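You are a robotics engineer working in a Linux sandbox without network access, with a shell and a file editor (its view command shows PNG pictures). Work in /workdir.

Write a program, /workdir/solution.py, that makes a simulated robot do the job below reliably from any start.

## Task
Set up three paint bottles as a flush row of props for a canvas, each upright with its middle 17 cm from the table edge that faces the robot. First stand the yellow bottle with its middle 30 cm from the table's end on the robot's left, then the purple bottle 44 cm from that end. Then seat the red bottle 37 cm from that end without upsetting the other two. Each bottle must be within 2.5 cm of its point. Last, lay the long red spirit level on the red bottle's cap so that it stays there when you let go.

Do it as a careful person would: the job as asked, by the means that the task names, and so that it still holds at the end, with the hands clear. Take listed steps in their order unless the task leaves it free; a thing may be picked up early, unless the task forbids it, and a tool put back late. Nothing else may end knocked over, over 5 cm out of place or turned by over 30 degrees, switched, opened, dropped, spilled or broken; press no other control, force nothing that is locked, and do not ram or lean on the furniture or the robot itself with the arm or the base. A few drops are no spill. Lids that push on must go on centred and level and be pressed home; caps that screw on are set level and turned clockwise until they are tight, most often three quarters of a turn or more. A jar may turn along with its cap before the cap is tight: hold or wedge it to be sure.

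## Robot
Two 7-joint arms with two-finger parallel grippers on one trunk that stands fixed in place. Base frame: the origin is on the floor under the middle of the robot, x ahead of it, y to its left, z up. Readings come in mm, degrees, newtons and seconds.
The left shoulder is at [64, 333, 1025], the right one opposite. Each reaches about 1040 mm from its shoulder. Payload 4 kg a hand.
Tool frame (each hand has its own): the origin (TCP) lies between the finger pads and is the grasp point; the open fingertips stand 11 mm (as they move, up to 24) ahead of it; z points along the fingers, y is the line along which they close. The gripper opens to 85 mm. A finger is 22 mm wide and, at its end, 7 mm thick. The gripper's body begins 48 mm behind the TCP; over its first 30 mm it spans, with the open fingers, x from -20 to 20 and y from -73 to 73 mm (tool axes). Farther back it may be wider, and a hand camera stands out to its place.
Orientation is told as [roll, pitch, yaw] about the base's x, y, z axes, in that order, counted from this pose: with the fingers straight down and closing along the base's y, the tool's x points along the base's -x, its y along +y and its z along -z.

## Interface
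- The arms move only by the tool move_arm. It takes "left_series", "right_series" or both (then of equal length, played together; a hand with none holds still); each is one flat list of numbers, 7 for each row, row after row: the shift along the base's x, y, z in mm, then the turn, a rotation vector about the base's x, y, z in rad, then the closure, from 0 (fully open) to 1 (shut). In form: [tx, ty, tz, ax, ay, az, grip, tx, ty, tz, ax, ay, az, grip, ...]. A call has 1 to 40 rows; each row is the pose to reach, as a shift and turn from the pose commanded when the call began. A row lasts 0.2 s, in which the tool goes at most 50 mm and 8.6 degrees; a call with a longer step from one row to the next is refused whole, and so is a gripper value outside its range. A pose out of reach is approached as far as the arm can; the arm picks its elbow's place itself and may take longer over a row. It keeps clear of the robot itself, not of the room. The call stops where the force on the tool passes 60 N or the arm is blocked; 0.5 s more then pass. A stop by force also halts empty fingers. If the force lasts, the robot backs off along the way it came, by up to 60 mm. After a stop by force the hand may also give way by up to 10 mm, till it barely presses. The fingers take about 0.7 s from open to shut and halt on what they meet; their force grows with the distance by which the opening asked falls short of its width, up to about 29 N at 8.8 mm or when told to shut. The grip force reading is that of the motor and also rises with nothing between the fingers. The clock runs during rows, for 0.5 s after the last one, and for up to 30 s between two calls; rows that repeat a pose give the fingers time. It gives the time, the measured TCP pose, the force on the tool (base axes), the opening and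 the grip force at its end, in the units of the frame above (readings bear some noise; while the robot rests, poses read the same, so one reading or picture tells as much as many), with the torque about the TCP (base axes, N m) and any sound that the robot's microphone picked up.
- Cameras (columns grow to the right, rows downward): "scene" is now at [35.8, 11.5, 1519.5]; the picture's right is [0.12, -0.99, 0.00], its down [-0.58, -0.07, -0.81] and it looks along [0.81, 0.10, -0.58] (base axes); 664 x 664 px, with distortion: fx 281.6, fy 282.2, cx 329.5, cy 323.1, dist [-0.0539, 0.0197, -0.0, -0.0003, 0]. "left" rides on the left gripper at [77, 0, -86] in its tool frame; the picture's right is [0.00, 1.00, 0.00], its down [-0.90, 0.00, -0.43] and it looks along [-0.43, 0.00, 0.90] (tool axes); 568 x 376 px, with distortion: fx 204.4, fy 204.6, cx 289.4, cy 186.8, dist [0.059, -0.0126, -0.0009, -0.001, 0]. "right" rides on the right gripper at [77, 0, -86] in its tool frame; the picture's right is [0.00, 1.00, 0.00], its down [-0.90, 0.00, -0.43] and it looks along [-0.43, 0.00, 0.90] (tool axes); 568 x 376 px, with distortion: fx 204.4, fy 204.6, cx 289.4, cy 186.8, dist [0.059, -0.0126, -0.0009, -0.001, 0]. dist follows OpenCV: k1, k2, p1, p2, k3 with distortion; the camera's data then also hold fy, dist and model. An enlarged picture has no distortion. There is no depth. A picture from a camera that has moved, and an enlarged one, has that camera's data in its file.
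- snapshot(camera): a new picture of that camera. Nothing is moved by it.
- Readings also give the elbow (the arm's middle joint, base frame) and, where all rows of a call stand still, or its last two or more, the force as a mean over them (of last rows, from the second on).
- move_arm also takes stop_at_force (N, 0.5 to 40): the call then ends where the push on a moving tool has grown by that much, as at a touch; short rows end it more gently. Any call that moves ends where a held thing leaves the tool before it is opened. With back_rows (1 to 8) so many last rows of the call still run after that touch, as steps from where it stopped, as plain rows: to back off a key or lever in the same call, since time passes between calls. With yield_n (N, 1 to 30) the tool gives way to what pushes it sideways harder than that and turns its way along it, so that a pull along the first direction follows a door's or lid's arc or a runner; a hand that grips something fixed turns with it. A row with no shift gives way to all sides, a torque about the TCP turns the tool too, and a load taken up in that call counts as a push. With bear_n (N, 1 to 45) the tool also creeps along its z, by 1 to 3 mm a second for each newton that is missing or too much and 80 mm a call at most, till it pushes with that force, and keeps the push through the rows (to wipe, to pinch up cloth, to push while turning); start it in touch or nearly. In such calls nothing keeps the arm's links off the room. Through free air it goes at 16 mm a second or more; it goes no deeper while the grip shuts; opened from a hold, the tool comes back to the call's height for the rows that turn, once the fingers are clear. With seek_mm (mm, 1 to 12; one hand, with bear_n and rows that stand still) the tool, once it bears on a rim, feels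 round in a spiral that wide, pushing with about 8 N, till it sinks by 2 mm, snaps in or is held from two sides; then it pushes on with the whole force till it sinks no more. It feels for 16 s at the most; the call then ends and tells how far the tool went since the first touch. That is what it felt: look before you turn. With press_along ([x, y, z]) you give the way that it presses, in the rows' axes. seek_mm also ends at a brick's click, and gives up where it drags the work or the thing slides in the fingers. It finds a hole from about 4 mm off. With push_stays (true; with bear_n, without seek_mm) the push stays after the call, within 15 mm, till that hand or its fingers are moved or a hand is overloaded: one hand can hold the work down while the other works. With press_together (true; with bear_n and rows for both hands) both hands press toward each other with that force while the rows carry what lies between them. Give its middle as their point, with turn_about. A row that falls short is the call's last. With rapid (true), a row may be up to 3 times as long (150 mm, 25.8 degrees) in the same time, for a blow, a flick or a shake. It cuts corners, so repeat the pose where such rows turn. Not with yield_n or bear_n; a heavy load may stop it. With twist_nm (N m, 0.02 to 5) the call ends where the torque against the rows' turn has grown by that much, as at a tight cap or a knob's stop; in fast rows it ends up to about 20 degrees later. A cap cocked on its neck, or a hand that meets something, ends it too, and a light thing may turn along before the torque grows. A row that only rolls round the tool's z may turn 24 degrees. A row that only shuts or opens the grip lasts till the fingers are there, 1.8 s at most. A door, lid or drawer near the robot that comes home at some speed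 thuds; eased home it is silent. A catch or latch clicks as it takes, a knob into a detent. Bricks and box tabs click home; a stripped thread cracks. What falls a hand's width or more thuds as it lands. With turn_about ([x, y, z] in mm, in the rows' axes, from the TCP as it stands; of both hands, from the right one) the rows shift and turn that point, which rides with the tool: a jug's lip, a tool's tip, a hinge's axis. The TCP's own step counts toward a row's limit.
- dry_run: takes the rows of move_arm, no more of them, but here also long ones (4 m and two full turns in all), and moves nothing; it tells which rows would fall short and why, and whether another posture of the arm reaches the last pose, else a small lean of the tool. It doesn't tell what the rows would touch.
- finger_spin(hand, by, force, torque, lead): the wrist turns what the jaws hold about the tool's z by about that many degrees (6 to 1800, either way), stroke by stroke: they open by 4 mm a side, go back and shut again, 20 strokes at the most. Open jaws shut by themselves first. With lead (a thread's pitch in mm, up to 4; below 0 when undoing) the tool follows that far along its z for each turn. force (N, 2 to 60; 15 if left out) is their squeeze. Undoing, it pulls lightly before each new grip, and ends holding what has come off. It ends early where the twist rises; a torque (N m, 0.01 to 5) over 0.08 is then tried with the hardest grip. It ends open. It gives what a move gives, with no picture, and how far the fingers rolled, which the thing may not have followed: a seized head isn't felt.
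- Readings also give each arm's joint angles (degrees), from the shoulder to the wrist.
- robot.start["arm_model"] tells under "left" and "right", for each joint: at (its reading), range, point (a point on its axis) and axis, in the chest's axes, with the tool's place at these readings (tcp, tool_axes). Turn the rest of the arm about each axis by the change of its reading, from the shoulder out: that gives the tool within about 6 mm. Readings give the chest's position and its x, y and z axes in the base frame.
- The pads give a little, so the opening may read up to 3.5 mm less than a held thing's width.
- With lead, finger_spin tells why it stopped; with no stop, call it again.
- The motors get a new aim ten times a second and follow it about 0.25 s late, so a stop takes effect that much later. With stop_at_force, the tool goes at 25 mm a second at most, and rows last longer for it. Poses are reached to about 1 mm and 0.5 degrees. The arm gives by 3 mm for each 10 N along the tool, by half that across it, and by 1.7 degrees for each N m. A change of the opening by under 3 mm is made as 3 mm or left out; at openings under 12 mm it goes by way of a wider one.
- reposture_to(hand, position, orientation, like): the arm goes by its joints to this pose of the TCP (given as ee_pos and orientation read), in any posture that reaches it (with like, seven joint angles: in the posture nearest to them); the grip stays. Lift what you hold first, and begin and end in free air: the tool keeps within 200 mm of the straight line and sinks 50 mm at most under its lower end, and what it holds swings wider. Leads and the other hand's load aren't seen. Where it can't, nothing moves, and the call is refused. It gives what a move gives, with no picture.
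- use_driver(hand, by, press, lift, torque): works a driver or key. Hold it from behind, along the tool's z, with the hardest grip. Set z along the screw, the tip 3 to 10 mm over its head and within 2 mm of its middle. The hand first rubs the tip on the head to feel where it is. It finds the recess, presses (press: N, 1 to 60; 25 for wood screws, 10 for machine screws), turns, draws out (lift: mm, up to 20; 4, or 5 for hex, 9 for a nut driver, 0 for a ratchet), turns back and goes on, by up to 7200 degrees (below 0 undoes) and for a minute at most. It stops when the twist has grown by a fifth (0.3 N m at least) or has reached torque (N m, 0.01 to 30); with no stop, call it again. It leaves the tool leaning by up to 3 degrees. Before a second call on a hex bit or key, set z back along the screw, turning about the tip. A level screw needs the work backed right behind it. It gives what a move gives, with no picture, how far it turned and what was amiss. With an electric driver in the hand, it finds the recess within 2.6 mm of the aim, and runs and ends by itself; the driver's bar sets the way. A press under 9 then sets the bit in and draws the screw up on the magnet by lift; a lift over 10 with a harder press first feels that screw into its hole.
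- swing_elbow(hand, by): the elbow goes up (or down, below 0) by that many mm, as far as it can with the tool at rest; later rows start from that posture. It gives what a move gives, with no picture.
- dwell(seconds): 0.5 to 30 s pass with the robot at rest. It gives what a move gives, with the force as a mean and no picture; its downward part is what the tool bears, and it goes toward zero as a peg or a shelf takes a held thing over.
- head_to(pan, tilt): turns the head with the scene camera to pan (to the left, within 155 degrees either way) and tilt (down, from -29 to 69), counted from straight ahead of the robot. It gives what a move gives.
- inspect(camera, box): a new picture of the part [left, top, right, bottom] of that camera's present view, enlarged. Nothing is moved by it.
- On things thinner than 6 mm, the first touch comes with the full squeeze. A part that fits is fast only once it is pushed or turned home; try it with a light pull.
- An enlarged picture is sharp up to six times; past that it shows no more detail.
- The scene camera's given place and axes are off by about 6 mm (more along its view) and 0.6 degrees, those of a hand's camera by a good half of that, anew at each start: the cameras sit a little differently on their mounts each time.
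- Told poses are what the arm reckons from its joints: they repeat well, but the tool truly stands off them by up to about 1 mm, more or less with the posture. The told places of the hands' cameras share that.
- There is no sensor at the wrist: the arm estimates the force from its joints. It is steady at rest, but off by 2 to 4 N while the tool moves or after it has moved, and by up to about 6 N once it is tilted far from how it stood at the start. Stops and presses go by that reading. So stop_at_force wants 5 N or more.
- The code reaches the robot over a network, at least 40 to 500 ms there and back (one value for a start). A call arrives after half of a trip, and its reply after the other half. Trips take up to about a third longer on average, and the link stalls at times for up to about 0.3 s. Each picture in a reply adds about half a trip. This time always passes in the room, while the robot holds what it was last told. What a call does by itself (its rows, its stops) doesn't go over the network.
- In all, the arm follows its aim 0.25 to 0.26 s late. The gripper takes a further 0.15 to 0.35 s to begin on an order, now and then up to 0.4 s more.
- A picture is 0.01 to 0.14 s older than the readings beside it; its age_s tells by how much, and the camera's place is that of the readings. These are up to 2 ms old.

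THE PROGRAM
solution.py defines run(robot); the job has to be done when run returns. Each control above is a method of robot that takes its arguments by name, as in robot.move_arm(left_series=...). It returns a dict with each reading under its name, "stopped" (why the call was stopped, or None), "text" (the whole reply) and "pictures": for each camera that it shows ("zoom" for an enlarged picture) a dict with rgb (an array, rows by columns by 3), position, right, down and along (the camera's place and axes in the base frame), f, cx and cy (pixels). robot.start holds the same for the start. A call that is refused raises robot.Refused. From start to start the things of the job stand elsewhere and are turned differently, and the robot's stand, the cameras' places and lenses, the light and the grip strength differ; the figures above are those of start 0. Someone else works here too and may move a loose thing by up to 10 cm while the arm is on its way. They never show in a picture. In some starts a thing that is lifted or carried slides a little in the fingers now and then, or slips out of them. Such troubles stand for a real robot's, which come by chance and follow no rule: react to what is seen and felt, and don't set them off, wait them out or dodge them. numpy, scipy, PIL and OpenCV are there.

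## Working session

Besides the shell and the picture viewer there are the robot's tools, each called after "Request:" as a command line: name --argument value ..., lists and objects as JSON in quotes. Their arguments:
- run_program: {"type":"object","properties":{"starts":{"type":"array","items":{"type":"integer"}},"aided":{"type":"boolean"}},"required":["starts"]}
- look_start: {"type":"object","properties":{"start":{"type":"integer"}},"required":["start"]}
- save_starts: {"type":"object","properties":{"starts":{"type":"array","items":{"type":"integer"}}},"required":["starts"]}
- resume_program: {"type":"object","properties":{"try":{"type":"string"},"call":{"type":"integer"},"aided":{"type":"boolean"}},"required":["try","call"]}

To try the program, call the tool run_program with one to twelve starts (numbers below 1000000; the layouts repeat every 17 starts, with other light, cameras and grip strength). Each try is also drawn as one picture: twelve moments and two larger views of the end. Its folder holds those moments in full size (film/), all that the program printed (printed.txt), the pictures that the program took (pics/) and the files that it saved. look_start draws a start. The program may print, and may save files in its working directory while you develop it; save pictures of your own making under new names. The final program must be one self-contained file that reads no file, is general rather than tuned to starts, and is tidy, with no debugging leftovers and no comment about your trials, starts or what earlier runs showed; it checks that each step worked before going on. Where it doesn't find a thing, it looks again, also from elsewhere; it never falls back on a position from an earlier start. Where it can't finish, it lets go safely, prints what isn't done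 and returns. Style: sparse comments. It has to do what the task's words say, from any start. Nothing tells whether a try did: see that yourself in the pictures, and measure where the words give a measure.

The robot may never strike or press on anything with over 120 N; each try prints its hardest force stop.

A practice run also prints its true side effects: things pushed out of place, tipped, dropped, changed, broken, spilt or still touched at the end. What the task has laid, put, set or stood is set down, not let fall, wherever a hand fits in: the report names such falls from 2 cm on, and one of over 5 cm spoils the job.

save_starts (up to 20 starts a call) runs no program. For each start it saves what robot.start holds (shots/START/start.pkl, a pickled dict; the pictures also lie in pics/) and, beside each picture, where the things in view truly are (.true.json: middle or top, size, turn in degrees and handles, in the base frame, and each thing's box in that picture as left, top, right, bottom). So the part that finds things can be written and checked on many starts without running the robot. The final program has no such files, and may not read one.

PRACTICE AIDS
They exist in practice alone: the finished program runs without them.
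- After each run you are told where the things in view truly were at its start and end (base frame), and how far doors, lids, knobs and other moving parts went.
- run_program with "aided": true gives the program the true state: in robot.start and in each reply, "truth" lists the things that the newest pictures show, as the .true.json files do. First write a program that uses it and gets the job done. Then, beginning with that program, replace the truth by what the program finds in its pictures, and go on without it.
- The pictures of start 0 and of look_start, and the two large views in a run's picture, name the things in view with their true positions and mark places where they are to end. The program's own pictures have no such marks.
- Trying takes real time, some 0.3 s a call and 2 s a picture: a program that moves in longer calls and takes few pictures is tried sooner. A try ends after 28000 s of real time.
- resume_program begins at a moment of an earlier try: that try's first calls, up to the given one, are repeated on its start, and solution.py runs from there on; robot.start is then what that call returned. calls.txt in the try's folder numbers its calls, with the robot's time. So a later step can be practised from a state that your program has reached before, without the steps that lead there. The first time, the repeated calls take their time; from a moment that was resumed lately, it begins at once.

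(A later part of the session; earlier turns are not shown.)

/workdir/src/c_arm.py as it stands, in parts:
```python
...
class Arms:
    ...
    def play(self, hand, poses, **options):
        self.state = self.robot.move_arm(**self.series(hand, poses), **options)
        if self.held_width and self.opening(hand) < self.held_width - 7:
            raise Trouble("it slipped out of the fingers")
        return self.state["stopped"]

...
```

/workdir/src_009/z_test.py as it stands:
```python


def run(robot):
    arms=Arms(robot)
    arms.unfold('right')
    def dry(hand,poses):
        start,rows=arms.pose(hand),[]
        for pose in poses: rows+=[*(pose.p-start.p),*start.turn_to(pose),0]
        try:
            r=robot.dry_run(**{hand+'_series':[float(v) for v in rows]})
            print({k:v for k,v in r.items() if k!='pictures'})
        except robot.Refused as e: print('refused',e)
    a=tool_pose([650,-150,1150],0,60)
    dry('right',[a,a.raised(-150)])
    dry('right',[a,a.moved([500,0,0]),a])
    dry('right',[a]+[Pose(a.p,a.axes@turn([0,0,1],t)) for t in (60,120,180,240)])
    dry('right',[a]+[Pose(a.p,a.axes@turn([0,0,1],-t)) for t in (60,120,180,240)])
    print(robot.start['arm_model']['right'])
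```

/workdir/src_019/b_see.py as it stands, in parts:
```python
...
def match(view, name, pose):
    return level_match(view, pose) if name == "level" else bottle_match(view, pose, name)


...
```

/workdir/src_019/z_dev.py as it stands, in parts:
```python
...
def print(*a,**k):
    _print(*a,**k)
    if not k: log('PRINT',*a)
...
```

View /workdir/runs/020_start104/film.png

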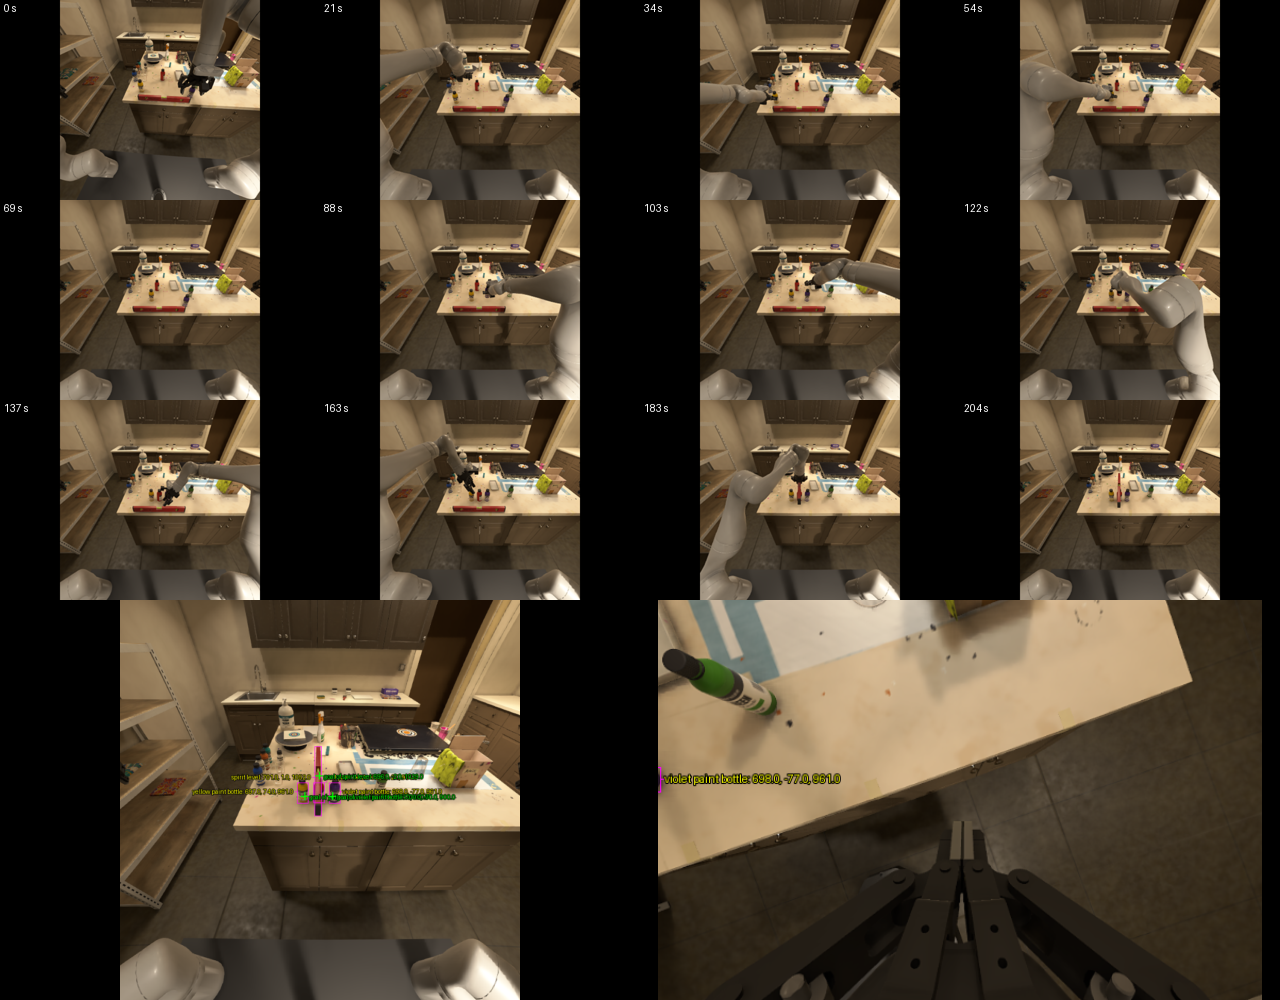

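Request:
run_program --starts '[111,112,113,114,115,116,117,118]'

```text
start 111: the program ran to its end; ended at 236 s after 128 calls; force stops 0; side effects: none; picture: runs/021_start111/film.png
truly, at the start (base frame, mm): yellow paint bottle middle [753.0, 220.0, 961.0], turned -90.0 degrees; violet paint bottle middle [678.0, -202.0, 961.0], turned 170.0 degrees; red paint bottle middle [975.0, 20.0, 961.0], turned -111.0 degrees; spirit level middle [577.0, 59.0, 926.0], turned -99.0 degrees; lid middle [975.0, 20.0, 1018.0], turned -111.0 degrees; lid middle [678.0, -202.0, 1018.0], turned 170.0 degrees
truly, at the end (base frame, mm): yellow paint bottle middle [698.0, 77.0, 961.0], turned -89.0 degrees; island front edge top [655.0, -360.0, 900.0], turned -90.0 degrees; violet paint bottle middle [700.0, -74.0, 961.0], turned 173.0 degrees; red paint bottle middle [700.0, 2.0, 961.0], turned -132.0 degrees; spirit level middle [700.0, 3.0, 1052.0], turned -180.0 degrees; lid middle [700.0, 2.0, 1018.0], turned -132.0 degrees
truly, parts that move: left island drawer slides from 0 (shut) to 400 (open) mm: 0 at the start, 0 to 0 on the way, 0 at the end
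Trouble: the yellow slid in the fingers
The three bottles stand and the level lies on the red cap.

start 112: the program ran to its end; ended at 220 s after 103 calls; force stops 0; side effects: none; picture: runs/021_start112/film.png
truly, at the start (base frame, mm): yellow paint bottle middle [683.0, 220.0, 961.0], turned -90.0 degrees; island front edge top [605.0, -360.0, 900.0], turned -90.0 degrees; violet paint bottle middle [671.0, -253.0, 961.0], turned 84.0 degrees; red paint bottle middle [893.0, -29.0, 961.0], turned -17.0 degrees; spirit level middle [522.0, -60.0, 926.0], turned 95.0 degrees; lid middle [893.0, -29.0, 1018.0], turned -17.0 degrees; lid middle [671.0, -253.0, 1018.0], turned 84.0 degrees
truly, at the end (base frame, mm): yellow paint bottle middle [649.0, 76.0, 961.0], turned -94.0 degrees; island front edge top [605.0, -360.0, 900.0], turned -90.0 degrees; violet paint bottle middle [649.0, -73.0, 961.0], turned 90.0 degrees; red paint bottle middle [647.0, 3.0, 961.0], turned -38.0 degrees; spirit level middle [648.0, 3.0, 1052.0], turned 180.0 degrees; lid middle [647.0, 3.0, 1018.0], turned -38.0 degrees; green rag middle [814.0, -704.0, 1007.0], its own corners [[902.0, -690.0, 911.0], [722.0, -707.0, 922.0], [739.0, -708.0, 962.0], [868.0, -733.0, 988.0]], 10% lying open
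truly, parts that move: left island drawer slides from 0 (shut) to 400 (open) mm: 0 at the start, 0 to 0 on the way, 0 at the end
The three bottles stand and the level lies on the red cap.

start 113: the program ran to its end; ended at 212 s after 104 calls; force stops 0; side effects: none; picture: runs/021_start113/film.png
truly, at the start (base frame, mm): yellow paint bottle middle [705.0, 170.0, 961.0], turned -90.0 degrees; violet paint bottle middle [710.0, -190.0, 961.0], turned 101.0 degrees; red paint bottle middle [890.0, -45.0, 961.0], turned -105.0 degrees; spirit level middle [557.0, -205.0, 926.0], turned -85.0 degrees; lid middle [890.0, -45.0, 1018.0], turned -105.0 degrees; lid middle [710.0, -190.0, 1018.0], turned 101.0 degrees
truly, at the end (base frame, mm): yellow paint bottle middle [649.0, 30.0, 961.0], turned -90.0 degrees; island front edge top [605.0, -410.0, 900.0], turned -90.0 degrees; violet paint bottle middle [649.0, -122.0, 961.0], turned 95.0 degrees; red paint bottle middle [651.0, -46.0, 961.0], turned -124.0 degrees; spirit level middle [648.0, -46.0, 1052.0], turned 0.0 degrees; lid middle [651.0, -46.0, 1018.0], turned -124.0 degrees
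truly, parts that move: left island drawer slides from 0 (shut) to 400 (open) mm: 0 at the start, 0 to 0 on the way, 0 at the end
The three bottles stand and the level lies on the red cap.

start 114: the program ran to its end; ended at 203 s after 100 calls; force stops 0; side effects: none; picture: runs/021_start114/film.png
truly, at the start (base frame, mm): yellow paint bottle middle [700.0, 151.0, 961.0], turned -90.0 degrees; violet paint bottle middle [722.0, -227.0, 961.0], turned 66.0 degrees; red paint bottle middle [870.0, -109.0, 961.0], turned 97.0 degrees; spirit level middle [612.0, -106.0, 926.0], turned -99.0 degrees; lid middle [870.0, -109.0, 1018.0], turned 97.0 degrees; lid middle [722.0, -227.0, 1018.0], turned 66.0 degrees
truly, at the end (base frame, mm): yellow paint bottle middle [698.0, 27.0, 961.0], turned -95.0 degrees; island front edge top [655.0, -410.0, 900.0], turned -90.0 degrees; violet paint bottle middle [699.0, -124.0, 961.0], turned 64.0 degrees; red paint bottle middle [701.0, -48.0, 961.0], turned 68.0 degrees; spirit level middle [700.0, -47.0, 1052.0], turned 180.0 degrees; lid middle [701.0, -48.0, 1018.0], turned 68.0 degrees
truly, parts that move: left island drawer slides from 0 (shut) to 400 (open) mm: 0 at the start, 0 to 0 on the way, 0 at the end
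The three bottles stand and the level lies on the red cap.

start 115: the program ran to its end; ended at 228 s after 123 calls; force stops 0; side effects: none; picture: runs/021_start115/film.png
truly, at the start (base frame, mm): yellow paint bottle middle [682.0, 220.0, 961.0], turned -90.0 degrees; island front edge top [605.0, -360.0, 900.0], turned -90.0 degrees; violet paint bottle middle [696.0, -139.0, 961.0], turned -164.0 degrees; red paint bottle middle [906.0, 66.0, 961.0], turned 83.0 degrees; spirit level middle [572.0, 0.0, 926.0], turned -90.0 degrees; lid middle [906.0, 66.0, 1018.0], turned 83.0 degrees; lid middle [696.0, -139.0, 1018.0], turned -164.0 degrees; lid middle [682.0, 220.0, 1018.0], turned -90.0 degrees
truly, at the end (base frame, mm): yellow paint bottle middle [648.0, 78.0, 961.0], turned -94.0 degrees; island front edge top [605.0, -360.0, 900.0], turned -90.0 degrees; violet paint bottle middle [648.0, -74.0, 961.0], turned -167.0 degrees; red paint bottle middle [649.0, 2.0, 961.0], turned 58.0 degrees; spirit level middle [651.0, 3.0, 1052.0], turned 180.0 degrees; lid middle [649.0, 2.0, 1018.0], turned 58.0 degrees; green rag middle [814.0, -704.0, 1007.0], its own corners [[902.0, -690.0, 911.0], [722.0, -707.0, 922.0], [739.0, -708.0, 962.0], [868.0, -733.0, 988.0]], 10% lying open
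truly, parts that move: left island drawer slides from 0 (shut) to 400 (open) mm: 0 at the start, 0 to 0 on the way, 0 at the end
The three bottles stand and the level lies on the red cap.

start 116: the program ran to its end; ended at 208 s after 102 calls; force stops 0; side effects: none; picture: runs/021_start116/film.png
truly, at the start (base frame, mm): yellow paint bottle middle [598.0, 220.0, 961.0], turned -90.0 degrees; island front edge top [605.0, -360.0, 900.0], turned -90.0 degrees; violet paint bottle middle [597.0, -166.0, 961.0], turned 42.0 degrees; red paint bottle middle [815.0, -43.0, 961.0], turned 16.0 degrees; spirit level middle [512.0, 89.0, 926.0], turned 87.0 degrees; lid middle [815.0, -43.0, 1018.0], turned 16.0 degrees; lid middle [598.0, 220.0, 1018.0], turned -90.0 degrees; lid middle [597.0, -166.0, 1018.0], turned 42.0 degrees; lid middle [763.0, 320.0, 1018.0], turned -47.0 degrees; plastic cup middle [758.0, 222.0, 947.0], turned -90.0 degrees; blue paint bottle middle [763.0, 320.0, 961.0], turned -47.0 degrees; lid middle [698.0, -320.0, 1018.0], turned -90.0 degrees
truly, at the end (base frame, mm): yellow paint bottle middle [648.0, 80.0, 961.0], turned -91.0 degrees; island front edge top [605.0, -360.0, 900.0], turned -90.0 degrees; violet paint bottle middle [650.0, -72.0, 961.0], turned 39.0 degrees; red paint bottle middle [650.0, 4.0, 961.0], turned -18.0 degrees; spirit level middle [651.0, 2.0, 1052.0], turned 1.0 degrees; lid middle [650.0, 4.0, 1018.0], turned -18.0 degrees; lid middle [698.0, -320.0, 1018.0], turned -90.0 degrees; green rag middle [814.0, -704.0, 1007.0], its own corners [[902.0, -690.0, 911.0], [722.0, -707.0, 922.0], [739.0, -708.0, 962.0], [868.0, -733.0, 988.0]], 10% lying open
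truly, parts that move: left island drawer slides from 0 (shut) to 400 (open) mm: 0 at the start, 0 to 0 on the way, 0 at the end
The three bottles stand and the level lies on the red cap.

start 117: the program ran to its end; ended at 206 s after 98 calls; force stops 0; side effects: none; picture: runs/021_start117/film.png
truly, at the start (base frame, mm): yellow paint bottle middle [562.0, 270.0, 961.0], turned -90.0 degrees; island front edge top [555.0, -310.0, 900.0], turned -90.0 degrees; violet paint bottle middle [633.0, -115.0, 961.0], turned -103.0 degrees; red paint bottle middle [742.0, 54.0, 961.0], turned -116.0 degrees; spirit level middle [491.0, -39.0, 926.0], turned 96.0 degrees; lid middle [742.0, 54.0, 1018.0], turned -116.0 degrees; lid middle [633.0, -115.0, 1018.0], turned -103.0 degrees; lid middle [662.0, -270.0, 1018.0], turned -90.0 degrees; green paint bottle middle [662.0, -270.0, 961.0], turned -90.0 degrees; lid middle [562.0, 270.0, 1018.0], turned -90.0 degrees
truly, at the end (base frame, mm): yellow paint bottle middle [599.0, 129.0, 961.0], turned -77.0 degrees; island front edge top [555.0, -310.0, 900.0], turned -90.0 degrees; violet paint bottle middle [601.0, -23.0, 961.0], turned -110.0 degrees; red paint bottle middle [601.0, 51.0, 961.0], turned -107.0 degrees; spirit level middle [602.0, 50.0, 1052.0], turned 180.0 degrees; lid middle [601.0, 51.0, 1018.0], turned -107.0 degrees; green rag middle [764.0, -653.0, 1007.0], its own corners [[852.0, -640.0, 911.0], [673.0, -657.0, 922.0], [689.0, -658.0, 962.0], [818.0, -682.0, 988.0]], 10% lying open; lid middle [727.0, 370.0, 1018.0], turned -47.0 degrees; rag box flap middle [821.0, -737.0, 1112.0], turned to 0.0 degrees (shut 0.0, open 88.0); cardboard rag box middle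 [761.0, -737.0, 986.0], turned -90.0 degrees; lid middle [662.0, -270.0, 1018.0], turned -90.0 degrees; used large cup middle [806.0, -529.0, 960.0], turned -90.0 degrees; blue paint bottle middle [727.0, 370.0, 961.0], turned -46.0 degrees
truly, parts that move: rag box flap turns from 0 (shut) to 88 (open) degrees: 0 at the start, 0 to 0 on the way, 0 at the end; left island drawer slides from 0 (shut) to 400 (open) mm: 0 at the start, 0 to 0 on the way, 0 at the end
The three bottles stand and the level lies on the red cap.

start 118: the program ran to its end; ended at 266 s after 144 calls; force stops 0; side effects: none; picture: runs/021_start118/film.png
truly, at the start (base frame, mm): yellow paint bottle middle [708.0, 220.0, 961.0], turned -90.0 degrees; island front edge top [605.0, -360.0, 900.0], turned -90.0 degrees; violet paint bottle middle [671.0, -292.0, 961.0], turned -15.0 degrees; red paint bottle middle [911.0, -13.0, 961.0], turned -160.0 degrees; spirit level middle [598.0, 0.0, 926.0], turned -90.0 degrees; lid middle [911.0, -13.0, 1018.0], turned -160.0 degrees; lid middle [671.0, -292.0, 1018.0], turned -15.0 degrees
truly, at the end (base frame, mm): yellow paint bottle middle [647.0, 76.0, 961.0], turned -95.0 degrees; island front edge top [605.0, -360.0, 900.0], turned -90.0 degrees; violet paint bottle middle [644.0, -75.0, 961.0], turned -5.0 degrees; red paint bottle middle [645.0, 1.0, 961.0], turned 179.0 degrees; spirit level middle [645.0, 1.0, 1037.0], turned 0.0 degrees; lid middle [645.0, 1.0, 1018.0], turned 179.0 degrees; green rag middle [814.0, -704.0, 1007.0], its own corners [[902.0, -690.0, 911.0], [722.0, -707.0, 922.0], [739.0, -708.0, 962.0], [868.0, -733.0, 988.0]], 10% lying open
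truly, parts that move: left island drawer slides from 0 (shut) to 400 (open) mm: 0 at the start, 0 to 0 on the way, 0 at the end
Trouble: it slipped out of the fingers
The three bottles stand and the level lies on the red cap.
```

View /workdir/runs/021_start118/film.png

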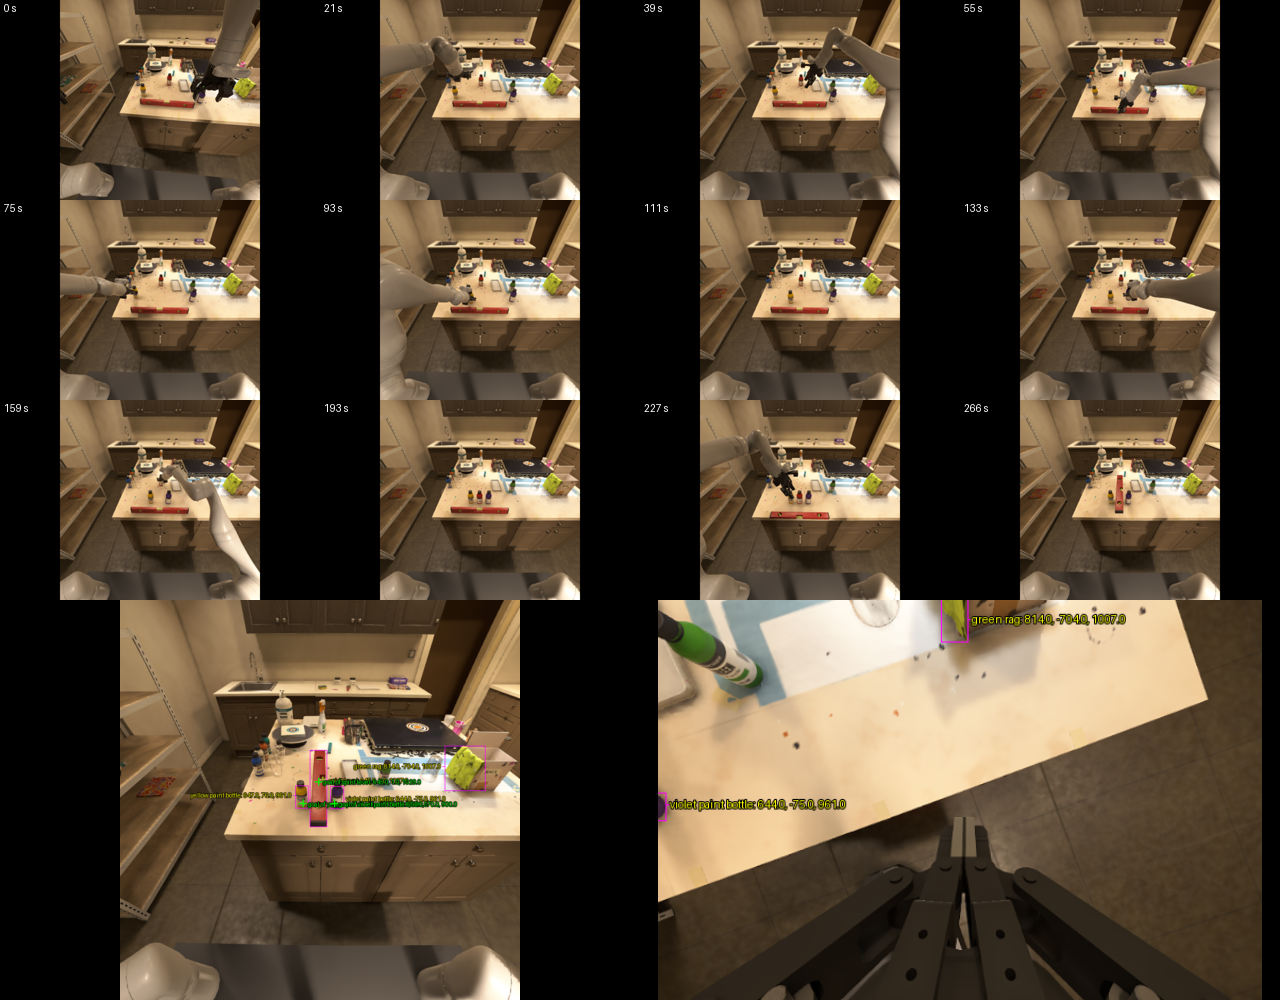

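```bash
cd /workdir; tr '\n' ';' < runs/021_start118/calls.txt | sed 's/move_arm/m/g;s/ s / /g' | cut -c1-3000; ls runs/021_start118/pics | grep png | tr '\n' ' '
```

```text
1 8.6 reposture_to;2 15.7 reposture_to;3 16.8 head_to;4 16.9 inspect;5 21.4 m;6 21.4 snapshot;7 24.2 m;8 24.3 snapshot;9 27.3 m;10 27.4 snapshot;11 32.7 m;12 34.0 reposture_to;13 39.0 m;14 40.9 m;15 41.0 snapshot;16 42.9 m;17 44.5 m;18 44.5 snapshot;19 46.7 m;20 48.6 m;21 48.6 snapshot;22 50.1 m;23 50.1 snapshot;24 52.1 m;25 52.2 snapshot;26 54.2 m;27 55.2 m;28 56.4 m;29 58.9 m;30 60.5 dwell;31 60.5 snapshot;32 63.4 m;33 68.2 m;34 69.0 reposture_to;35 72.8 m;36 74.5 m;37 74.6 snapshot;38 76.2 m;39 77.5 m;40 77.6 snapshot;41 80.0 m;42 82.0 m;43 82.1 snapshot;44 84.2 m;45 84.3 snapshot;46 87.8 m;47 87.9 snapshot;48 91.7 m;49 92.8 m;50 94.0 m;51 96.5 m;52 98.1 dwell;53 98.2 snapshot;54 101.4 m;55 105.6 m;56 111.2 reposture_to;57 115.1 m;58 117.0 m;59 117.0 snapshot;60 119.0 m;61 120.5 m;62 120.6 snapshot;63 124.0 m;64 125.8 m;65 125.9 snapshot;66 128.3 m;67 128.4 snapshot;68 132.7 m;69 132.8 snapshot;70 136.6 m;71 137.7 m;72 138.9 m;73 141.4 m;74 143.0 dwell;75 143.1 snapshot;76 147.2 m;77 150.2 m;78 151.7 m;79 151.8 snapshot;80 153.5 m;81 155.0 m;82 155.1 snapshot;83 157.4 m;84 159.4 m;85 159.5 snapshot;86 161.6 m;87 161.7 snapshot;88 163.4 m;89 163.5 snapshot;90 168.0 m;91 168.1 snapshot;92 172.7 m;93 173.9 m;94 175.1 m;95 177.8 m;96 179.3 dwell;97 179.4 snapshot;98 182.1 m;99 187.0 m;100 193.3 reposture_to;101 198.2 m;102 200.3 m;103 200.4 snapshot;104 202.2 m;105 203.9 m;106 204.0 snapshot;107 206.4 m;108 208.2 m;109 208.3 snapshot;110 210.0 m;111 210.1 snapshot;112 212.0 m;113 213.5 dwell;114 214.9 m;115 219.7 m;116 220.5 reposture_to;117 221.6 head_to;118 221.7 inspect;119 227.5 m;120 229.5 m;121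 229.5 snapshot;122 230.7 m;123 232.3 m;124 232.3 snapshot;125 234.5 m;126 236.2 m;127 236.2 snapshot;128 238.0 m;129 238.1 snapshot;130 240.8 m;131 240.8 snapshot;132 246.3 m;133 246.4 snapshot;134 247.6 m;135 250.1 m;136 251.2 m;137 252.4 m;138 255.0 m;139 256.5 dwell;140 256.6 snapshot;141 261.7 m;142 264.4 reposture_to;143 265.5 head_to;144 265.5 inspect;
000_left.png 000_right.png 000_scene.png 006_zoom.png 009_left.png 011_left.png 014_left.png 021_right.png 025_right.png 028_right.png 031_right.png 033_right.png 041_right.png 049_left.png 052_left.png 056_left.png 058_left.png 061_left.png 069_left.png 077_right.png 081_right.png 085_right.png 087_right.png 090_right.png 097_right.png 102_right.png 105_right.png 109_right.png 111_right.png 113_right.png 116_right.png 123_right.png 130_right.png 134_right.png 137_right.png 139_right.png 147_zoom.png 151_left.png 154_left.png 157_left.png 159_left.png 162_left.png 164_left.png 172_left.png 176_zoom.png 
```

```bash
cd /workdir && python - <<'E'
import cv2,numpy as np
d='runs/021_start118/pics/'
a=[cv2.imread(d+f) for f in ('139_right.png','151_left.png')]
z=[cv2.imread(d+f) for f in ('147_zoom.png','176_zoom.png')]
z=[cv2.resize(i,(568,568)) for i in z]
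cv2.imwrite('v/a.jpg',np.vstack([np.hstack(a),np.hstack(z)]))
E
```

```text
(no output)
```

View /workdir/v/a.jpg

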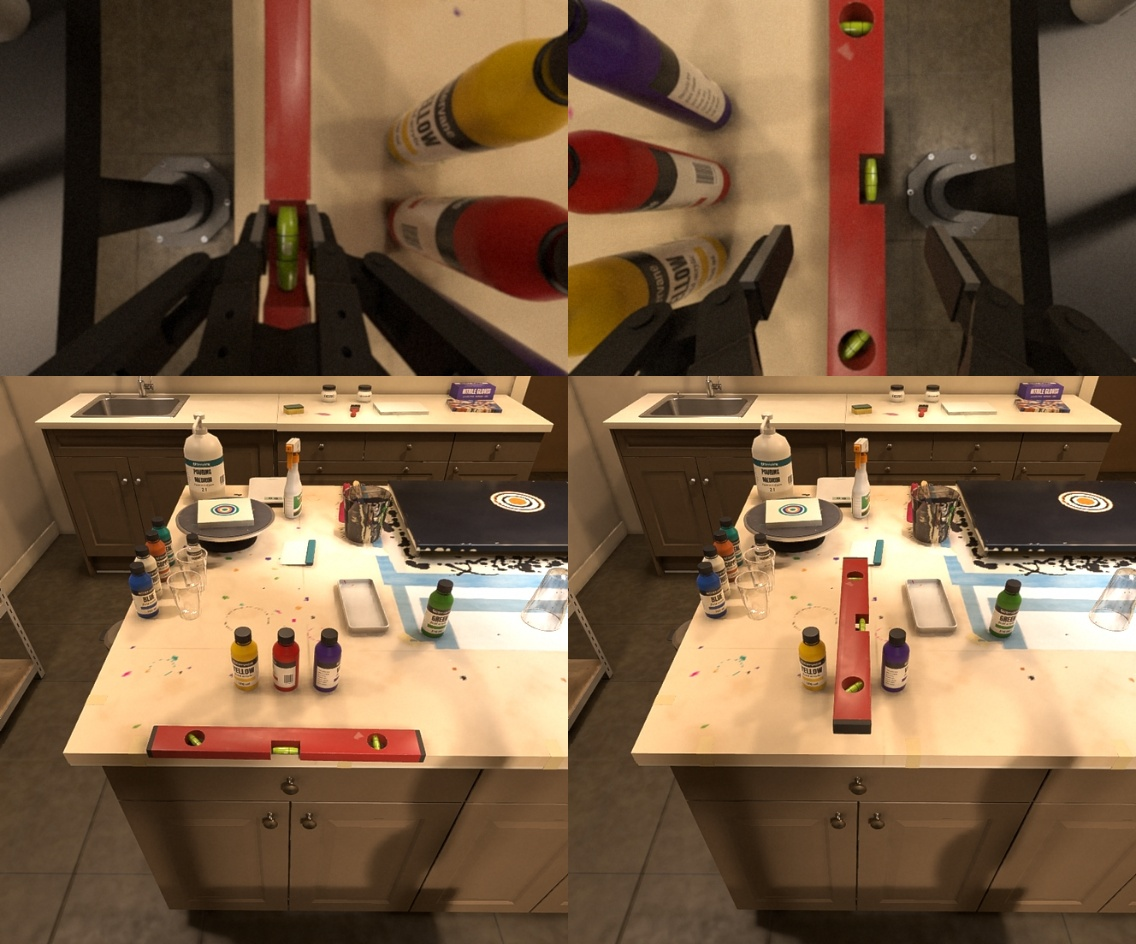

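```bash
cd /workdir && cat src/z_test.py; python - <<'E'
import glob,re,ast,numpy as np
n=0
for f in sorted(glob.glob('runs/*/log.txt')):
    last={}; held=None; n+=1
    for l in open(f):
        if l.startswith('>> take'): held=l.split("'")[1]
        m=re.match(r'\s+T (\w+) (\[.*?\])',l)
        if m:
            p=np.array(ast.literal_eval(m[2]))
            if m[1] in last and m[1]!=held and np.linalg.norm(p-last[m[1]])>6: print(f,m[1],last[m[1]],p,'held',held)
            last[m[1]]=p
print(n,'logs')
E
```

```text
def run(robot):
    arms=Arms(robot); h='right'
    def show(t):
        s=arms.state; print(t,s['clock'],s[h+'_ee_pos'],[round(j) for j in s[h+'_joint angles']],s[h+'_elbow'],s['stopped'],[l for l in s['text'].split('\n') if not re.match(r'(left|right|chest|head|clock)',l)])
    def rep(pose,like):
        angles = Rotation.from_matrix(pose.axes @ TOOL_AT_ZERO).as_euler("xyz", degrees=True)
        try: arms.state=robot.reposture_to(hand=h,position=pose.p.tolist(),orientation=angles.tolist(),like=like)
        except robot.Refused as e: print('refused',e)
    import re
    show('start')
    far=tool_pose([520,-680,1220],-25,65)
    rep(rest_pose(h),[30,4,72,78,-8,75,22]); show('half')
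    rep(rest_pose(h),REST_JOINTS); show('rest')
    rep(rest_pose(h),[107, -4, 149, 79, -8, 75, 24]); show('wind')
    rep(far,[-38,18,0,60,-8,78,15]); show('far')
    rep(far,[130,-18,165,60,-8,78,15]); show('far wound')
    rep(far,[-38,18,0,60,-8,78,15]); show('far')
    rep(far,[110,-22,140,60,-8,78,15]); show('far wound')
    rep(far,[-38,18,0,60,-8,78,15]); show('far')
    rep(far,[-38,18,0,60,-8,78,15]); show('far')
runs/005_start1/log.txt yellow [675. 270. 962.] [675. 271. 982.] held None
runs/005_start1/log.txt yellow [675. 271. 982.] [700. 123. 981.] held None
runs/005_start1/log.txt yellow [700. 124. 981.] [701. 124. 962.] held None
runs/005_start1/log.txt purple [ 658. -176.  962.] [ 658. -176.  981.] held None
runs/005_start1/log.txt purple [ 658. -176.  981.] [701. -23. 980.] held None
runs/005_start1/log.txt purple [701. -23. 980.] [701. -23. 962.] held None
runs/005_start1/log.txt red [875.  -9. 962.] [ 874.   -9. 1031.] held None
runs/005_start1/log.txt red [ 874.   -9. 1031.] [ 700.   50. 1032.] held None
runs/005_start1/log.txt red [ 700.   50. 1031.] [700.  50. 986.] held None
runs/005_start1/log.txt red [700.  50. 986.] [701.  50. 962.] held None
runs/005_start1/log.txt level [562. -45. 926.] [ 561.  -44. 1074.] held None
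runs/005_start1/log.txt level [ 561.  -44. 1074.] [ 657.   86. 1073.] held None
runs/005_start1/log.txt level [ 657.   86. 1073.] [ 701.   49. 1066.] held None
runs/005_start1/log.txt level [ 701.   49. 1066.] [ 701.   49. 1052.] held None
runs/005_start13/log.txt level [572.   0. 926.] [573.   0. 937.] held None
runs/005_start13/log.txt level [573.   0. 937.] [535.   0. 938.] held None
runs/005_start13/log.txt level [535.   0. 938.] [536.  -1. 926.] held None
runs/005_start13/log.txt yellow [682. 220. 962.] [682. 220. 981.] held None
runs/005_start13/log.txt yellow [682. 220. 981.] [651.  74. 980.] held None
runs/005_start13/log.txt yellow [651.  74. 980.] [650.  74. 962.] held None
runs/005_start13/log.txt purple [ 697. -139.  962.] [ 696. -139.  980.] held None
runs/005_start13/log.txt purple [ 696. -139.  980.] [651. -75. 980.] held None
runs/005_start13/log.txt purple [651. -75. 980.] [651. -75. 962.] held None
runs/005_start15/log.txt yellow [562. 270. 962.] [562. 269. 982.] held None
runs/005_start15/log.txt yellow [562. 269. 982.] [600. 124. 981.] held None
runs/005_start15/log.txt yellow [600. 124. 981.] [600. 124. 962.] held None
runs/005_start15/log.txt purple [ 633. -115.  962.] [ 633. -116.  982.] held None
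runs/005_start15/log.txt purple [ 633. -116.  982.] [600. -24. 981.] held None
runs/005_start15/log.txt purple [600. -24. 981.] [601. -24. 962.] held None
runs/005_start15/log.txt red [742.  54. 962.] [ 743.   54. 1031.] held None
runs/005_start15/log.txt red [ 743.   54. 1031.] [ 599.   50. 1031.] held None
runs/005_start15/log.txt red [ 600.   50. 1031.] [600.  50. 986.] held None
runs/005_start15/log.txt red [600.  50. 986.] [600.  50. 962.] held None
runs/005_start15/log.txt level [491. -39. 926.] [ 492.  -40. 1073.] held None
runs/005_start15/log.txt level [ 492.  -40. 1073.] [ 554.   85. 1072.] held None
runs/005_start15/log.txt level [ 554.   85. 1072.] [ 601.   50. 1066.] held None
runs/005_start15/log.txt level [ 601.   50. 1066.] [ 600.   50. 1052.] held None
runs/005_start16/log.txt level [598.   0. 926.] [597.   0. 937.] held None
runs/005_start16/log.txt level [597.   0. 937.] [535.   0. 939.] held None
runs/005_start16/log.txt level [535.   0. 939.] [535.   0. 926.] held None
runs/005_start16/log.txt yellow [708. 220. 962.] [708. 220. 981.] held None
runs/005_start16/log.txt yellow [708. 220. 981.] [652.  74. 981.] held None
runs/005_start16/log.txt yellow [652.  74. 980.] [651.  73. 962.] held None
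runs/005_start16/log.txt purple [ 671. -293.  962.] [ 671. -293.  982.] held None
runs/005_start16/log.txt purple [ 671. -293.  982.] [651. -75. 982.] held None
runs/005_start16/log.txt purple [651. -75. 982.] [652. -75. 962.] held None
runs/005_start16/log.txt red [911. -14. 962.] [ 911.  -14. 1031.] held None
runs/005_start16/log.txt red [ 911.  -14. 1031.] [ 650.    0. 1030.] held None
runs/005_start16/log.txt red [ 650.    0. 1030.] [649.   0. 985.] held None
runs/005_start16/log.txt red [649.   0. 985.] [651.   0. 962.] held None
runs/005_start2/log.txt yellow [664. 220. 962.] [664. 220. 982.] held None
runs/005_start2/log.txt yellow [664. 220. 982.] [699.  74. 980.] held None
runs/005_start2/log.txt yellow [700.  74. 980.] [700.  73. 962.] held None
runs/005_start2/log.txt purple [ 623. -242.  962.] [ 624. -242.  981.] held None
runs/005_start2/log.txt purple [ 624. -242.  981.] [700. -73. 981.] held None
runs/005_start2/log.txt purple [700. -74. 981.] [700. -73. 962.] held None
runs/005_start2/log.txt red [862.  24. 962.] [ 862.   25. 1030.] held None
runs/005_start2/log.txt red [ 862.   25. 1030.] [ 7.01e+02 -1.00e+00  1.03e+03] held None
runs/005_start2/log.txt red [ 7.01e+02 -1.00e+00  1.03e+03] [701.  -1. 986.] held None
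runs/005_start2/log.txt red [701.  -1. 986.] [701.  -1. 962.] held None
runs/005_start4/log.txt level [746. 145. 926.] [ 746.  144. 1077.] held None
runs/005_start4/log.txt level [ 746.  144. 1077.] [ 586.  120. 1075.] held None
runs/005_start4/log.txt level [ 586.  120. 1075.] [586. 121. 952.] held None
runs/005_start4/log.txt level [586. 121. 952.] [586. 121. 926.] held None
runs/005_start4/log.txt yellow [744. 220. 962.] [745. 221. 982.] held None
runs/005_start4/log.txt yellow [745. 221. 982.] [700.  73. 981.] held None
runs/005_start4/log.txt yellow [700.  74. 981.] [701.  74. 962.] held None
runs/005_start4/log.txt purple [ 680. -181.  962.] [ 679. -181.  979.] held None
runs/005_start4/log.txt purple [ 679. -181.  979.] [700. -74. 980.] held None
runs/005_start4/log.txt purple [700. -74. 980.] [700. -74. 962.] held None
runs/005_start4/log.txt red [868.   6. 962.] [ 868.    6. 1030.] held None
runs/005_start4/log.txt red [ 868.    6. 1030.] [7.000e+02 1.000e+00 1.031e+03] held None
runs/005_start4/log.txt red [7.010e+02 1.000e+00 1.031e+03] [700.   1. 986.] held None
runs/005_start4/log.txt red [700.   1. 986.] [701.   1. 962.] held None
runs/005_start4/log.txt level [586. 121. 926.] [ 586.  121. 1074.] held None
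runs/005_start4/log.txt level [ 586.  121. 1074.] [ 657.   36. 1074.] held None
runs/005_start4/log.txt level [ 657.   36. 1074.] [7.000e+02 1.000e+00 1.066e+03] held None
runs/005_start4/log.txt level [ 701.    0. 1065.] [ 700.    0. 1052.] held None
runs/005_start5/log.txt yellow [615. 270. 962.] [616. 271. 981.] held None
runs/005_start5/log.txt yellow [616. 271. 981.] [651. 124. 981.] held None
runs/005_start5/log.txt yellow [651. 124. 981.] [651. 124. 962.] held None
runs/005_start5/log.txt purple [ 591. -111.  962.] [ 591. -111.  979.] held None
runs/005_start5/log.txt purple [ 591. -111.  979.] [651. -24. 980.] held None
runs/005_start5/log.txt purple [651. -24. 980.] [651. -24. 962.] held None
runs/005_start5/log.txt red [791.  -2. 962.] [ 791.   -2. 1030.] held None
runs/005_start5/log.txt red [ 791.   -2. 1030.] [ 652.   51. 1031.] held None
runs/005_start5/log.txt red [ 652.   51. 1031.] [652.  51. 986.] held None
runs/005_start5/log.txt red [652.  51. 986.] [652.  51. 962.] held None
runs/005_start5/log.txt level [505.  50. 926.] [ 505.   50. 1074.] held None
runs/005_start5/log.txt level [ 505.   50. 1074.] [ 607.   87. 1073.] held None
runs/005_start5/log.txt level [ 607.   86. 1073.] [ 652.   51. 1066.] held None
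runs/005_start5/log.txt level [ 652.   51. 1066.] [ 652.   51. 1052.] held None
runs/005_start6/log.txt yellow [653. 270. 962.] [653. 271. 980.] held None
runs/005_start6/log.txt yellow [653. 271. 980.] [604. 130. 964.] held None
runs/005_start6/log.txt yellow [607. 131. 964.] [607. 139. 963.] held None
runs/005_start6/log.txt yellow [607. 139. 963.] [608. 146. 961.] held None
runs/005_start6/log.txt purple [ 649. -206.  962.] [ 649. -206.  981.] held None
runs/005_start6/log.txt purple [ 649. -206.  981.] [602. -31. 964.] held None
runs/005_start7/log.txt yellow [650. 240. 962.] [650. 241. 981.] held None
runs/005_start7/log.txt yellow [650. 241. 981.] [650. 124. 981.] held None
runs/005_start7/log.txt yellow [651. 124. 981.] [651. 124. 962.] held None
runs/005_start7/log.txt purple [ 607. -213.  962.] [ 607. -212.  982.] held None
runs/005_start7/log.txt purple [ 607. -212.  982.] [650. -24. 981.] held None
runs/005_start7/log.txt purple [650. -24. 981.] [650. -25. 962.] held None
runs/005_start7/log.txt red [830.  18. 962.] [ 830.   17. 1029.] held None
runs/005_start7/log.txt red [ 830.   17. 1029.] [ 650.   51. 1033.] held None
runs/005_start7/log.txt red [ 650.   51. 1033.] [650.  50. 986.] held None
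runs/005_start7/log.txt red [650.  50. 986.] [650.  50. 962.] held None
runs/005_start7/log.txt level [520. -18. 926.] [ 520.  -18. 1074.] held None
runs/005_start7/log.txt level [ 520.  -18. 1074.] [ 607.   16. 1074.] held None
runs/005_start7/log.txt level [ 606.   16. 1074.] [ 651.   51. 1066.] held None
runs/005_start7/log.txt level [ 651.   51. 1066.] [ 651.   51. 1053.] held None
runs/005_start9/log.txt yellow [753. 219. 962.] [753. 220. 981.] held None
runs/005_start9/log.txt yellow [753. 220. 981.] [701.  73. 982.] held None
runs/005_start9/log.txt yellow [701.  73. 982.] [701.  73. 962.] held None
runs/005_start9/log.txt purple [ 678. -201.  962.] [ 678. -201.  982.] held None
runs/005_start9/log.txt purple [ 678. -201.  982.] [700. -73. 981.] held None
runs/005_start9/log.txt purple [700. -73. 981.] [701. -74. 962.] held None
runs/005_start9/log.txt red [975.  20. 962.] [ 976.   20. 1026.] held None
runs/005_start9/log.txt red [ 976.   20. 1026.] [ 975.   19. 1034.] held None
runs/005_start9/log.txt red [ 975.   19. 1034.] [ 700.    0. 1031.] held None
runs/005_start9/log.txt red [7.000e+02 1.000e+00 1.031e+03] [700.   0. 986.] held None
runs/005_start9/log.txt red [700.   0. 986.] [701.   0. 962.] held None
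runs/005_start9/log.txt level [576.  59. 926.] [ 576.   59. 1074.] held None
runs/005_start9/log.txt level [ 576.   59. 1074.] [ 656.  -36. 1074.] held None
runs/005_start9/log.txt level [ 655.  -36. 1074.] [7.000e+02 1.000e+00 1.065e+03] held None
runs/005_start9/log.txt level [7.000e+02 1.000e+00 1.065e+03] [7.000e+02 1.000e+00 1.052e+03] held None
runs/006_start14/log.txt yellow [598. 220. 962.] [597. 219. 974.] held None
runs/006_start14/log.txt yellow [597. 219. 974.] [597. 219. 982.] held None
runs/006_start14/log.txt yellow [597. 219. 982.] [608. 187. 982.] held None
runs/006_start14/log.txt yellow [608. 187. 982.] [631. 125. 981.] held None
runs/006_start14/log.txt yellow [631. 125. 981.] [648.  77. 981.] held None
runs/006_start14/log.txt yellow [649.  73. 983.] [650.  72. 962.] held None
runs/006_start14/log.txt purple [ 597. -166.  962.] [ 597. -166. 1008.] held None
runs/006_start14/log.txt purple [ 597. -166. 1008.] [ 597. -166. 1017.] held None
runs/006_start14/log.txt purple [ 597. -166. 1017.] [ 618. -130. 1017.] held None
runs/006_start14/log.txt purple [ 618. -130. 1017.] [ 648.  -79. 1017.] held None
runs/006_start14/log.txt purple [ 650.  -73. 1016.] [649. -74. 992.] held None
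runs/006_start14/log.txt purple [650. -74. 987.] [651. -74. 962.] held None
runs/006_start14/log.txt red [815. -43. 962.] [ 815.  -43. 1009.] held None
runs/006_start14/log.txt red [ 815.  -43. 1009.] [ 815.  -43. 1036.] held None
runs/006_start14/log.txt red [ 815.  -43. 1036.] [ 785.  -35. 1037.] held None
runs/006_start14/log.txt red [ 785.  -35. 1037.] [ 721.  -20. 1036.] held None
runs/006_start14/log.txt red [ 721.  -20. 1036.] [ 665.   -4. 1036.] held None
runs/006_start14/log.txt red [ 665.   -4. 1036.] [ 650.    0. 1037.] held None
runs/006_start14/log.txt red [ 650.    0. 1037.] [ 649.    0. 1017.] held None
runs/006_start14/log.txt red [ 649.    0. 1017.] [650.   1. 989.] held None
runs/006_start14/log.txt red [650.   0. 987.] [649.   0. 962.] held None
runs/006_start6/log.txt yellow [653. 271. 962.] [ 653.  271. 1007.] held None
runs/006_start6/log.txt yellow [ 653.  271. 1007.] [ 653.  271. 1016.] held None
runs/006_start6/log.txt yellow [ 653.  271. 1016.] [ 642.  240. 1015.] held None
runs/006_start6/log.txt yellow [ 642.  240. 1015.] [ 619.  176. 1017.] held None
runs/006_start6/log.txt yellow [ 619.  176. 1017.] [ 602.  128. 1015.] held None
runs/006_start6/log.txt yellow [ 600.  125. 1016.] [599. 124. 990.] held None
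runs/006_start6/log.txt yellow [600. 125. 985.] [601. 126. 962.] held None
runs/006_start6/log.txt purple [ 649. -206.  962.] [ 649. -206. 1008.] held None
runs/006_start6/log.txt purple [ 649. -206. 1008.] [ 649. -205. 1017.] held None
runs/006_start6/log.txt purple [ 649. -205. 1017.] [ 642. -178. 1016.] held None
runs/006_start6/log.txt purple [ 642. -178. 1016.] [ 625. -113. 1016.] held None
runs/006_start6/log.txt purple [ 625. -113. 1016.] [ 608.  -52. 1017.] held None
runs/006_start6/log.txt purple [ 608.  -52. 1017.] [ 600.  -24. 1016.] held None
runs/006_start6/log.txt purple [ 600.  -24. 1016.] [600. -24. 991.] held None
runs/006_start6/log.txt purple [600. -23. 986.] [600. -23. 962.] held None
runs/006_start6/log.txt red [868.  28. 962.] [ 868.   28. 1009.] held None
runs/006_start6/log.txt red [ 868.   28. 1009.] [ 868.   28. 1036.] held None
runs/006_start6/log.txt red [ 868.   28. 1036.] [ 846.   29. 1036.] held None
runs/006_start6/log.txt red [ 846.   29. 1036.] [ 792.   35. 1036.] held None
runs/006_start6/log.txt red [ 792.   35. 1036.] [ 722.   39. 1036.] held None
runs/006_start6/log.txt red [ 722.   39. 1036.] [ 656.   46. 1034.] held None
runs/006_start6/log.txt red [ 656.   46. 1034.] [ 610.   48. 1035.] held None
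runs/006_start6/log.txt red [ 610.   48. 1035.] [ 600.   51. 1035.] held None
runs/006_start6/log.txt red [ 600.   51. 1035.] [ 600.   51. 1014.] held None
runs/006_start6/log.txt red [ 600.   51. 1014.] [600.  50. 987.] held None
runs/006_start6/log.txt red [600.  53. 985.] [599.  52. 962.] held None
runs/006_start6/log.txt level [494. 250. 926.] [491. 251. 994.] held None
runs/006_start6/log.txt level [491. 251. 994.] [ 493.  250. 1034.] held None
runs/006_start6/log.txt level [ 493.  250. 1034.] [ 497.  239. 1035.] held None
runs/006_start6/log.txt red [599.  52. 961.] [613.  55. 964.] held None
runs/006_start6/log.txt level [ 497.  239. 1035.] [ 508.  212. 1034.] held None
runs/006_start6/log.txt red [613.  55. 964.] [679.  65. 924.] held None
runs/006_start6/log.txt level [ 508.  212. 1034.] [ 521.  174. 1034.] held None
runs/006_start6/log.txt level [ 521.  174. 1034.] [ 536.  137. 1034.] held None
runs/006_start6/log.txt yellow [602. 129. 963.] [616. 196. 942.] held None
runs/006_start6/log.txt red [679.  65. 924.] [686.  39. 924.] held None
runs/006_start6/log.txt level [ 536.  137. 1034.] [491.  47. 927.] held None
runs/006_start6/log.txt yellow [616. 196. 942.] [642. 203. 924.] held None
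runs/006_start6/log.txt red [686.  39. 924.] [683.  50. 924.] held None
runs/006_start6/log.txt level [491.  47. 927.] [331.  46. 858.] held None
runs/006_start8/log.txt yellow [749. 220. 962.] [ 750.  220. 1007.] held None
runs/006_start8/log.txt yellow [ 750.  220. 1007.] [ 748.  220. 1017.] held None
runs/006_start8/log.txt yellow [ 748.  220. 1017.] [ 738.  188. 1017.] held None
runs/006_start8/log.txt yellow [ 738.  188. 1017.] [ 718.  126. 1016.] held None
runs/006_start8/log.txt yellow [ 718.  126. 1016.] [ 701.   78. 1016.] held None
runs/006_start8/log.txt yellow [ 700.   73. 1016.] [700.  73. 991.] held None
runs/006_start8/log.txt yellow [701.  73. 986.] [701.  73. 962.] held None
runs/006_start8/log.txt purple [ 711. -235.  962.] [ 711. -235. 1007.] held None
runs/006_start8/log.txt purple [ 711. -235. 1007.] [ 711. -236. 1015.] held None
runs/006_start8/log.txt purple [ 711. -236. 1015.] [ 709. -200. 1015.] held None
runs/006_start8/log.txt purple [ 709. -200. 1015.] [ 704. -131. 1015.] held None
runs/006_start8/log.txt purple [ 704. -131. 1015.] [ 701.  -79. 1016.] held None
runs/006_start8/log.txt purple [ 700.  -74. 1015.] [700. -73. 990.] held None
runs/006_start8/log.txt purple [700. -74. 987.] [700. -74. 962.] held None
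runs/006_start8/log.txt red [931.  -7. 962.] [ 930.   -7. 1010.] held None
runs/006_start8/log.txt red [ 930.   -7. 1010.] [ 931.   -6. 1037.] held None
runs/006_start8/log.txt red [ 931.   -6. 1037.] [ 904.   -6. 1037.] held None
runs/006_start8/log.txt red [ 904.   -6. 1037.] [ 840.   -4. 1037.] held None
runs/006_start8/log.txt red [ 840.   -4. 1037.] [ 7.680e+02 -1.000e+00  1.037e+03] held None
runs/006_start8/log.txt red [ 7.680e+02 -1.000e+00  1.037e+03] [ 713.    0. 1037.] held None
runs/006_start8/log.txt red [ 713.    0. 1037.] [ 700.    0. 1036.] held None
runs/006_start8/log.txt red [ 700.    0. 1036.] [ 700.    0. 1016.] held None
runs/006_start8/log.txt red [ 700.    0. 1016.] [700.   1. 990.] held None
runs/006_start8/log.txt red [700.   0. 987.] [701.   0. 962.] held None
runs/006_start8/log.txt level [598.  49. 926.] [597.  49. 964.] held None
runs/006_start8/log.txt level [597.  49. 964.] [ 598.   50. 1036.] held None
runs/006_start8/log.txt level [ 598.   50. 1036.] [ 598.   48. 1075.] held None
runs/006_start8/log.txt level [ 600.   48. 1075.] [ 610.   45. 1074.] held None
runs/006_start8/log.txt level [ 610.   45. 1074.] [ 620.   43. 1074.] held None
runs/006_start8/log.txt level [ 620.   43. 1074.] [ 632.   40. 1074.] held None
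runs/006_start8/log.txt level [ 632.   40. 1074.] [ 644.   36. 1073.] held None
runs/006_start8/log.txt level [ 644.   36. 1073.] [ 652.   35. 1075.] held None
runs/006_start8/log.txt level [ 656.   35. 1073.] [ 669.   24. 1071.] held None
runs/006_start8/log.txt level [ 669.   24. 1071.] [ 693.    6. 1067.] held None
runs/006_start8/log.txt level [ 693.    6. 1067.] [7.000e+02 1.000e+00 1.066e+03] held None
runs/006_start8/log.txt level [ 700.    0. 1067.] [ 699.    0. 1052.] held None
runs/007_start0/log.txt yellow [702. 126. 961.] [700. 155. 961.] held level
runs/007_start0/log.txt purple [712. -22. 961.] [ 721. -101.  930.] held level
runs/007_start0/log.txt red [711.  51. 961.] [704.  -9. 953.] held level
runs/007_start0/log.txt purple [ 721. -101.  930.] [ 711. -121.  924.] held level
runs/007_start0/log.txt red [704.  -9. 953.] [673. -13. 924.] held level
runs/012_start30/log.txt purple [649. -72. 961.] [644. -99. 962.] held level
runs/012_start30/log.txt red [651.   3. 961.] [746.  66. 924.] held level
runs/012_start30/log.txt red [746.  66. 924.] [773. 234. 924.] held level
66 logs
```

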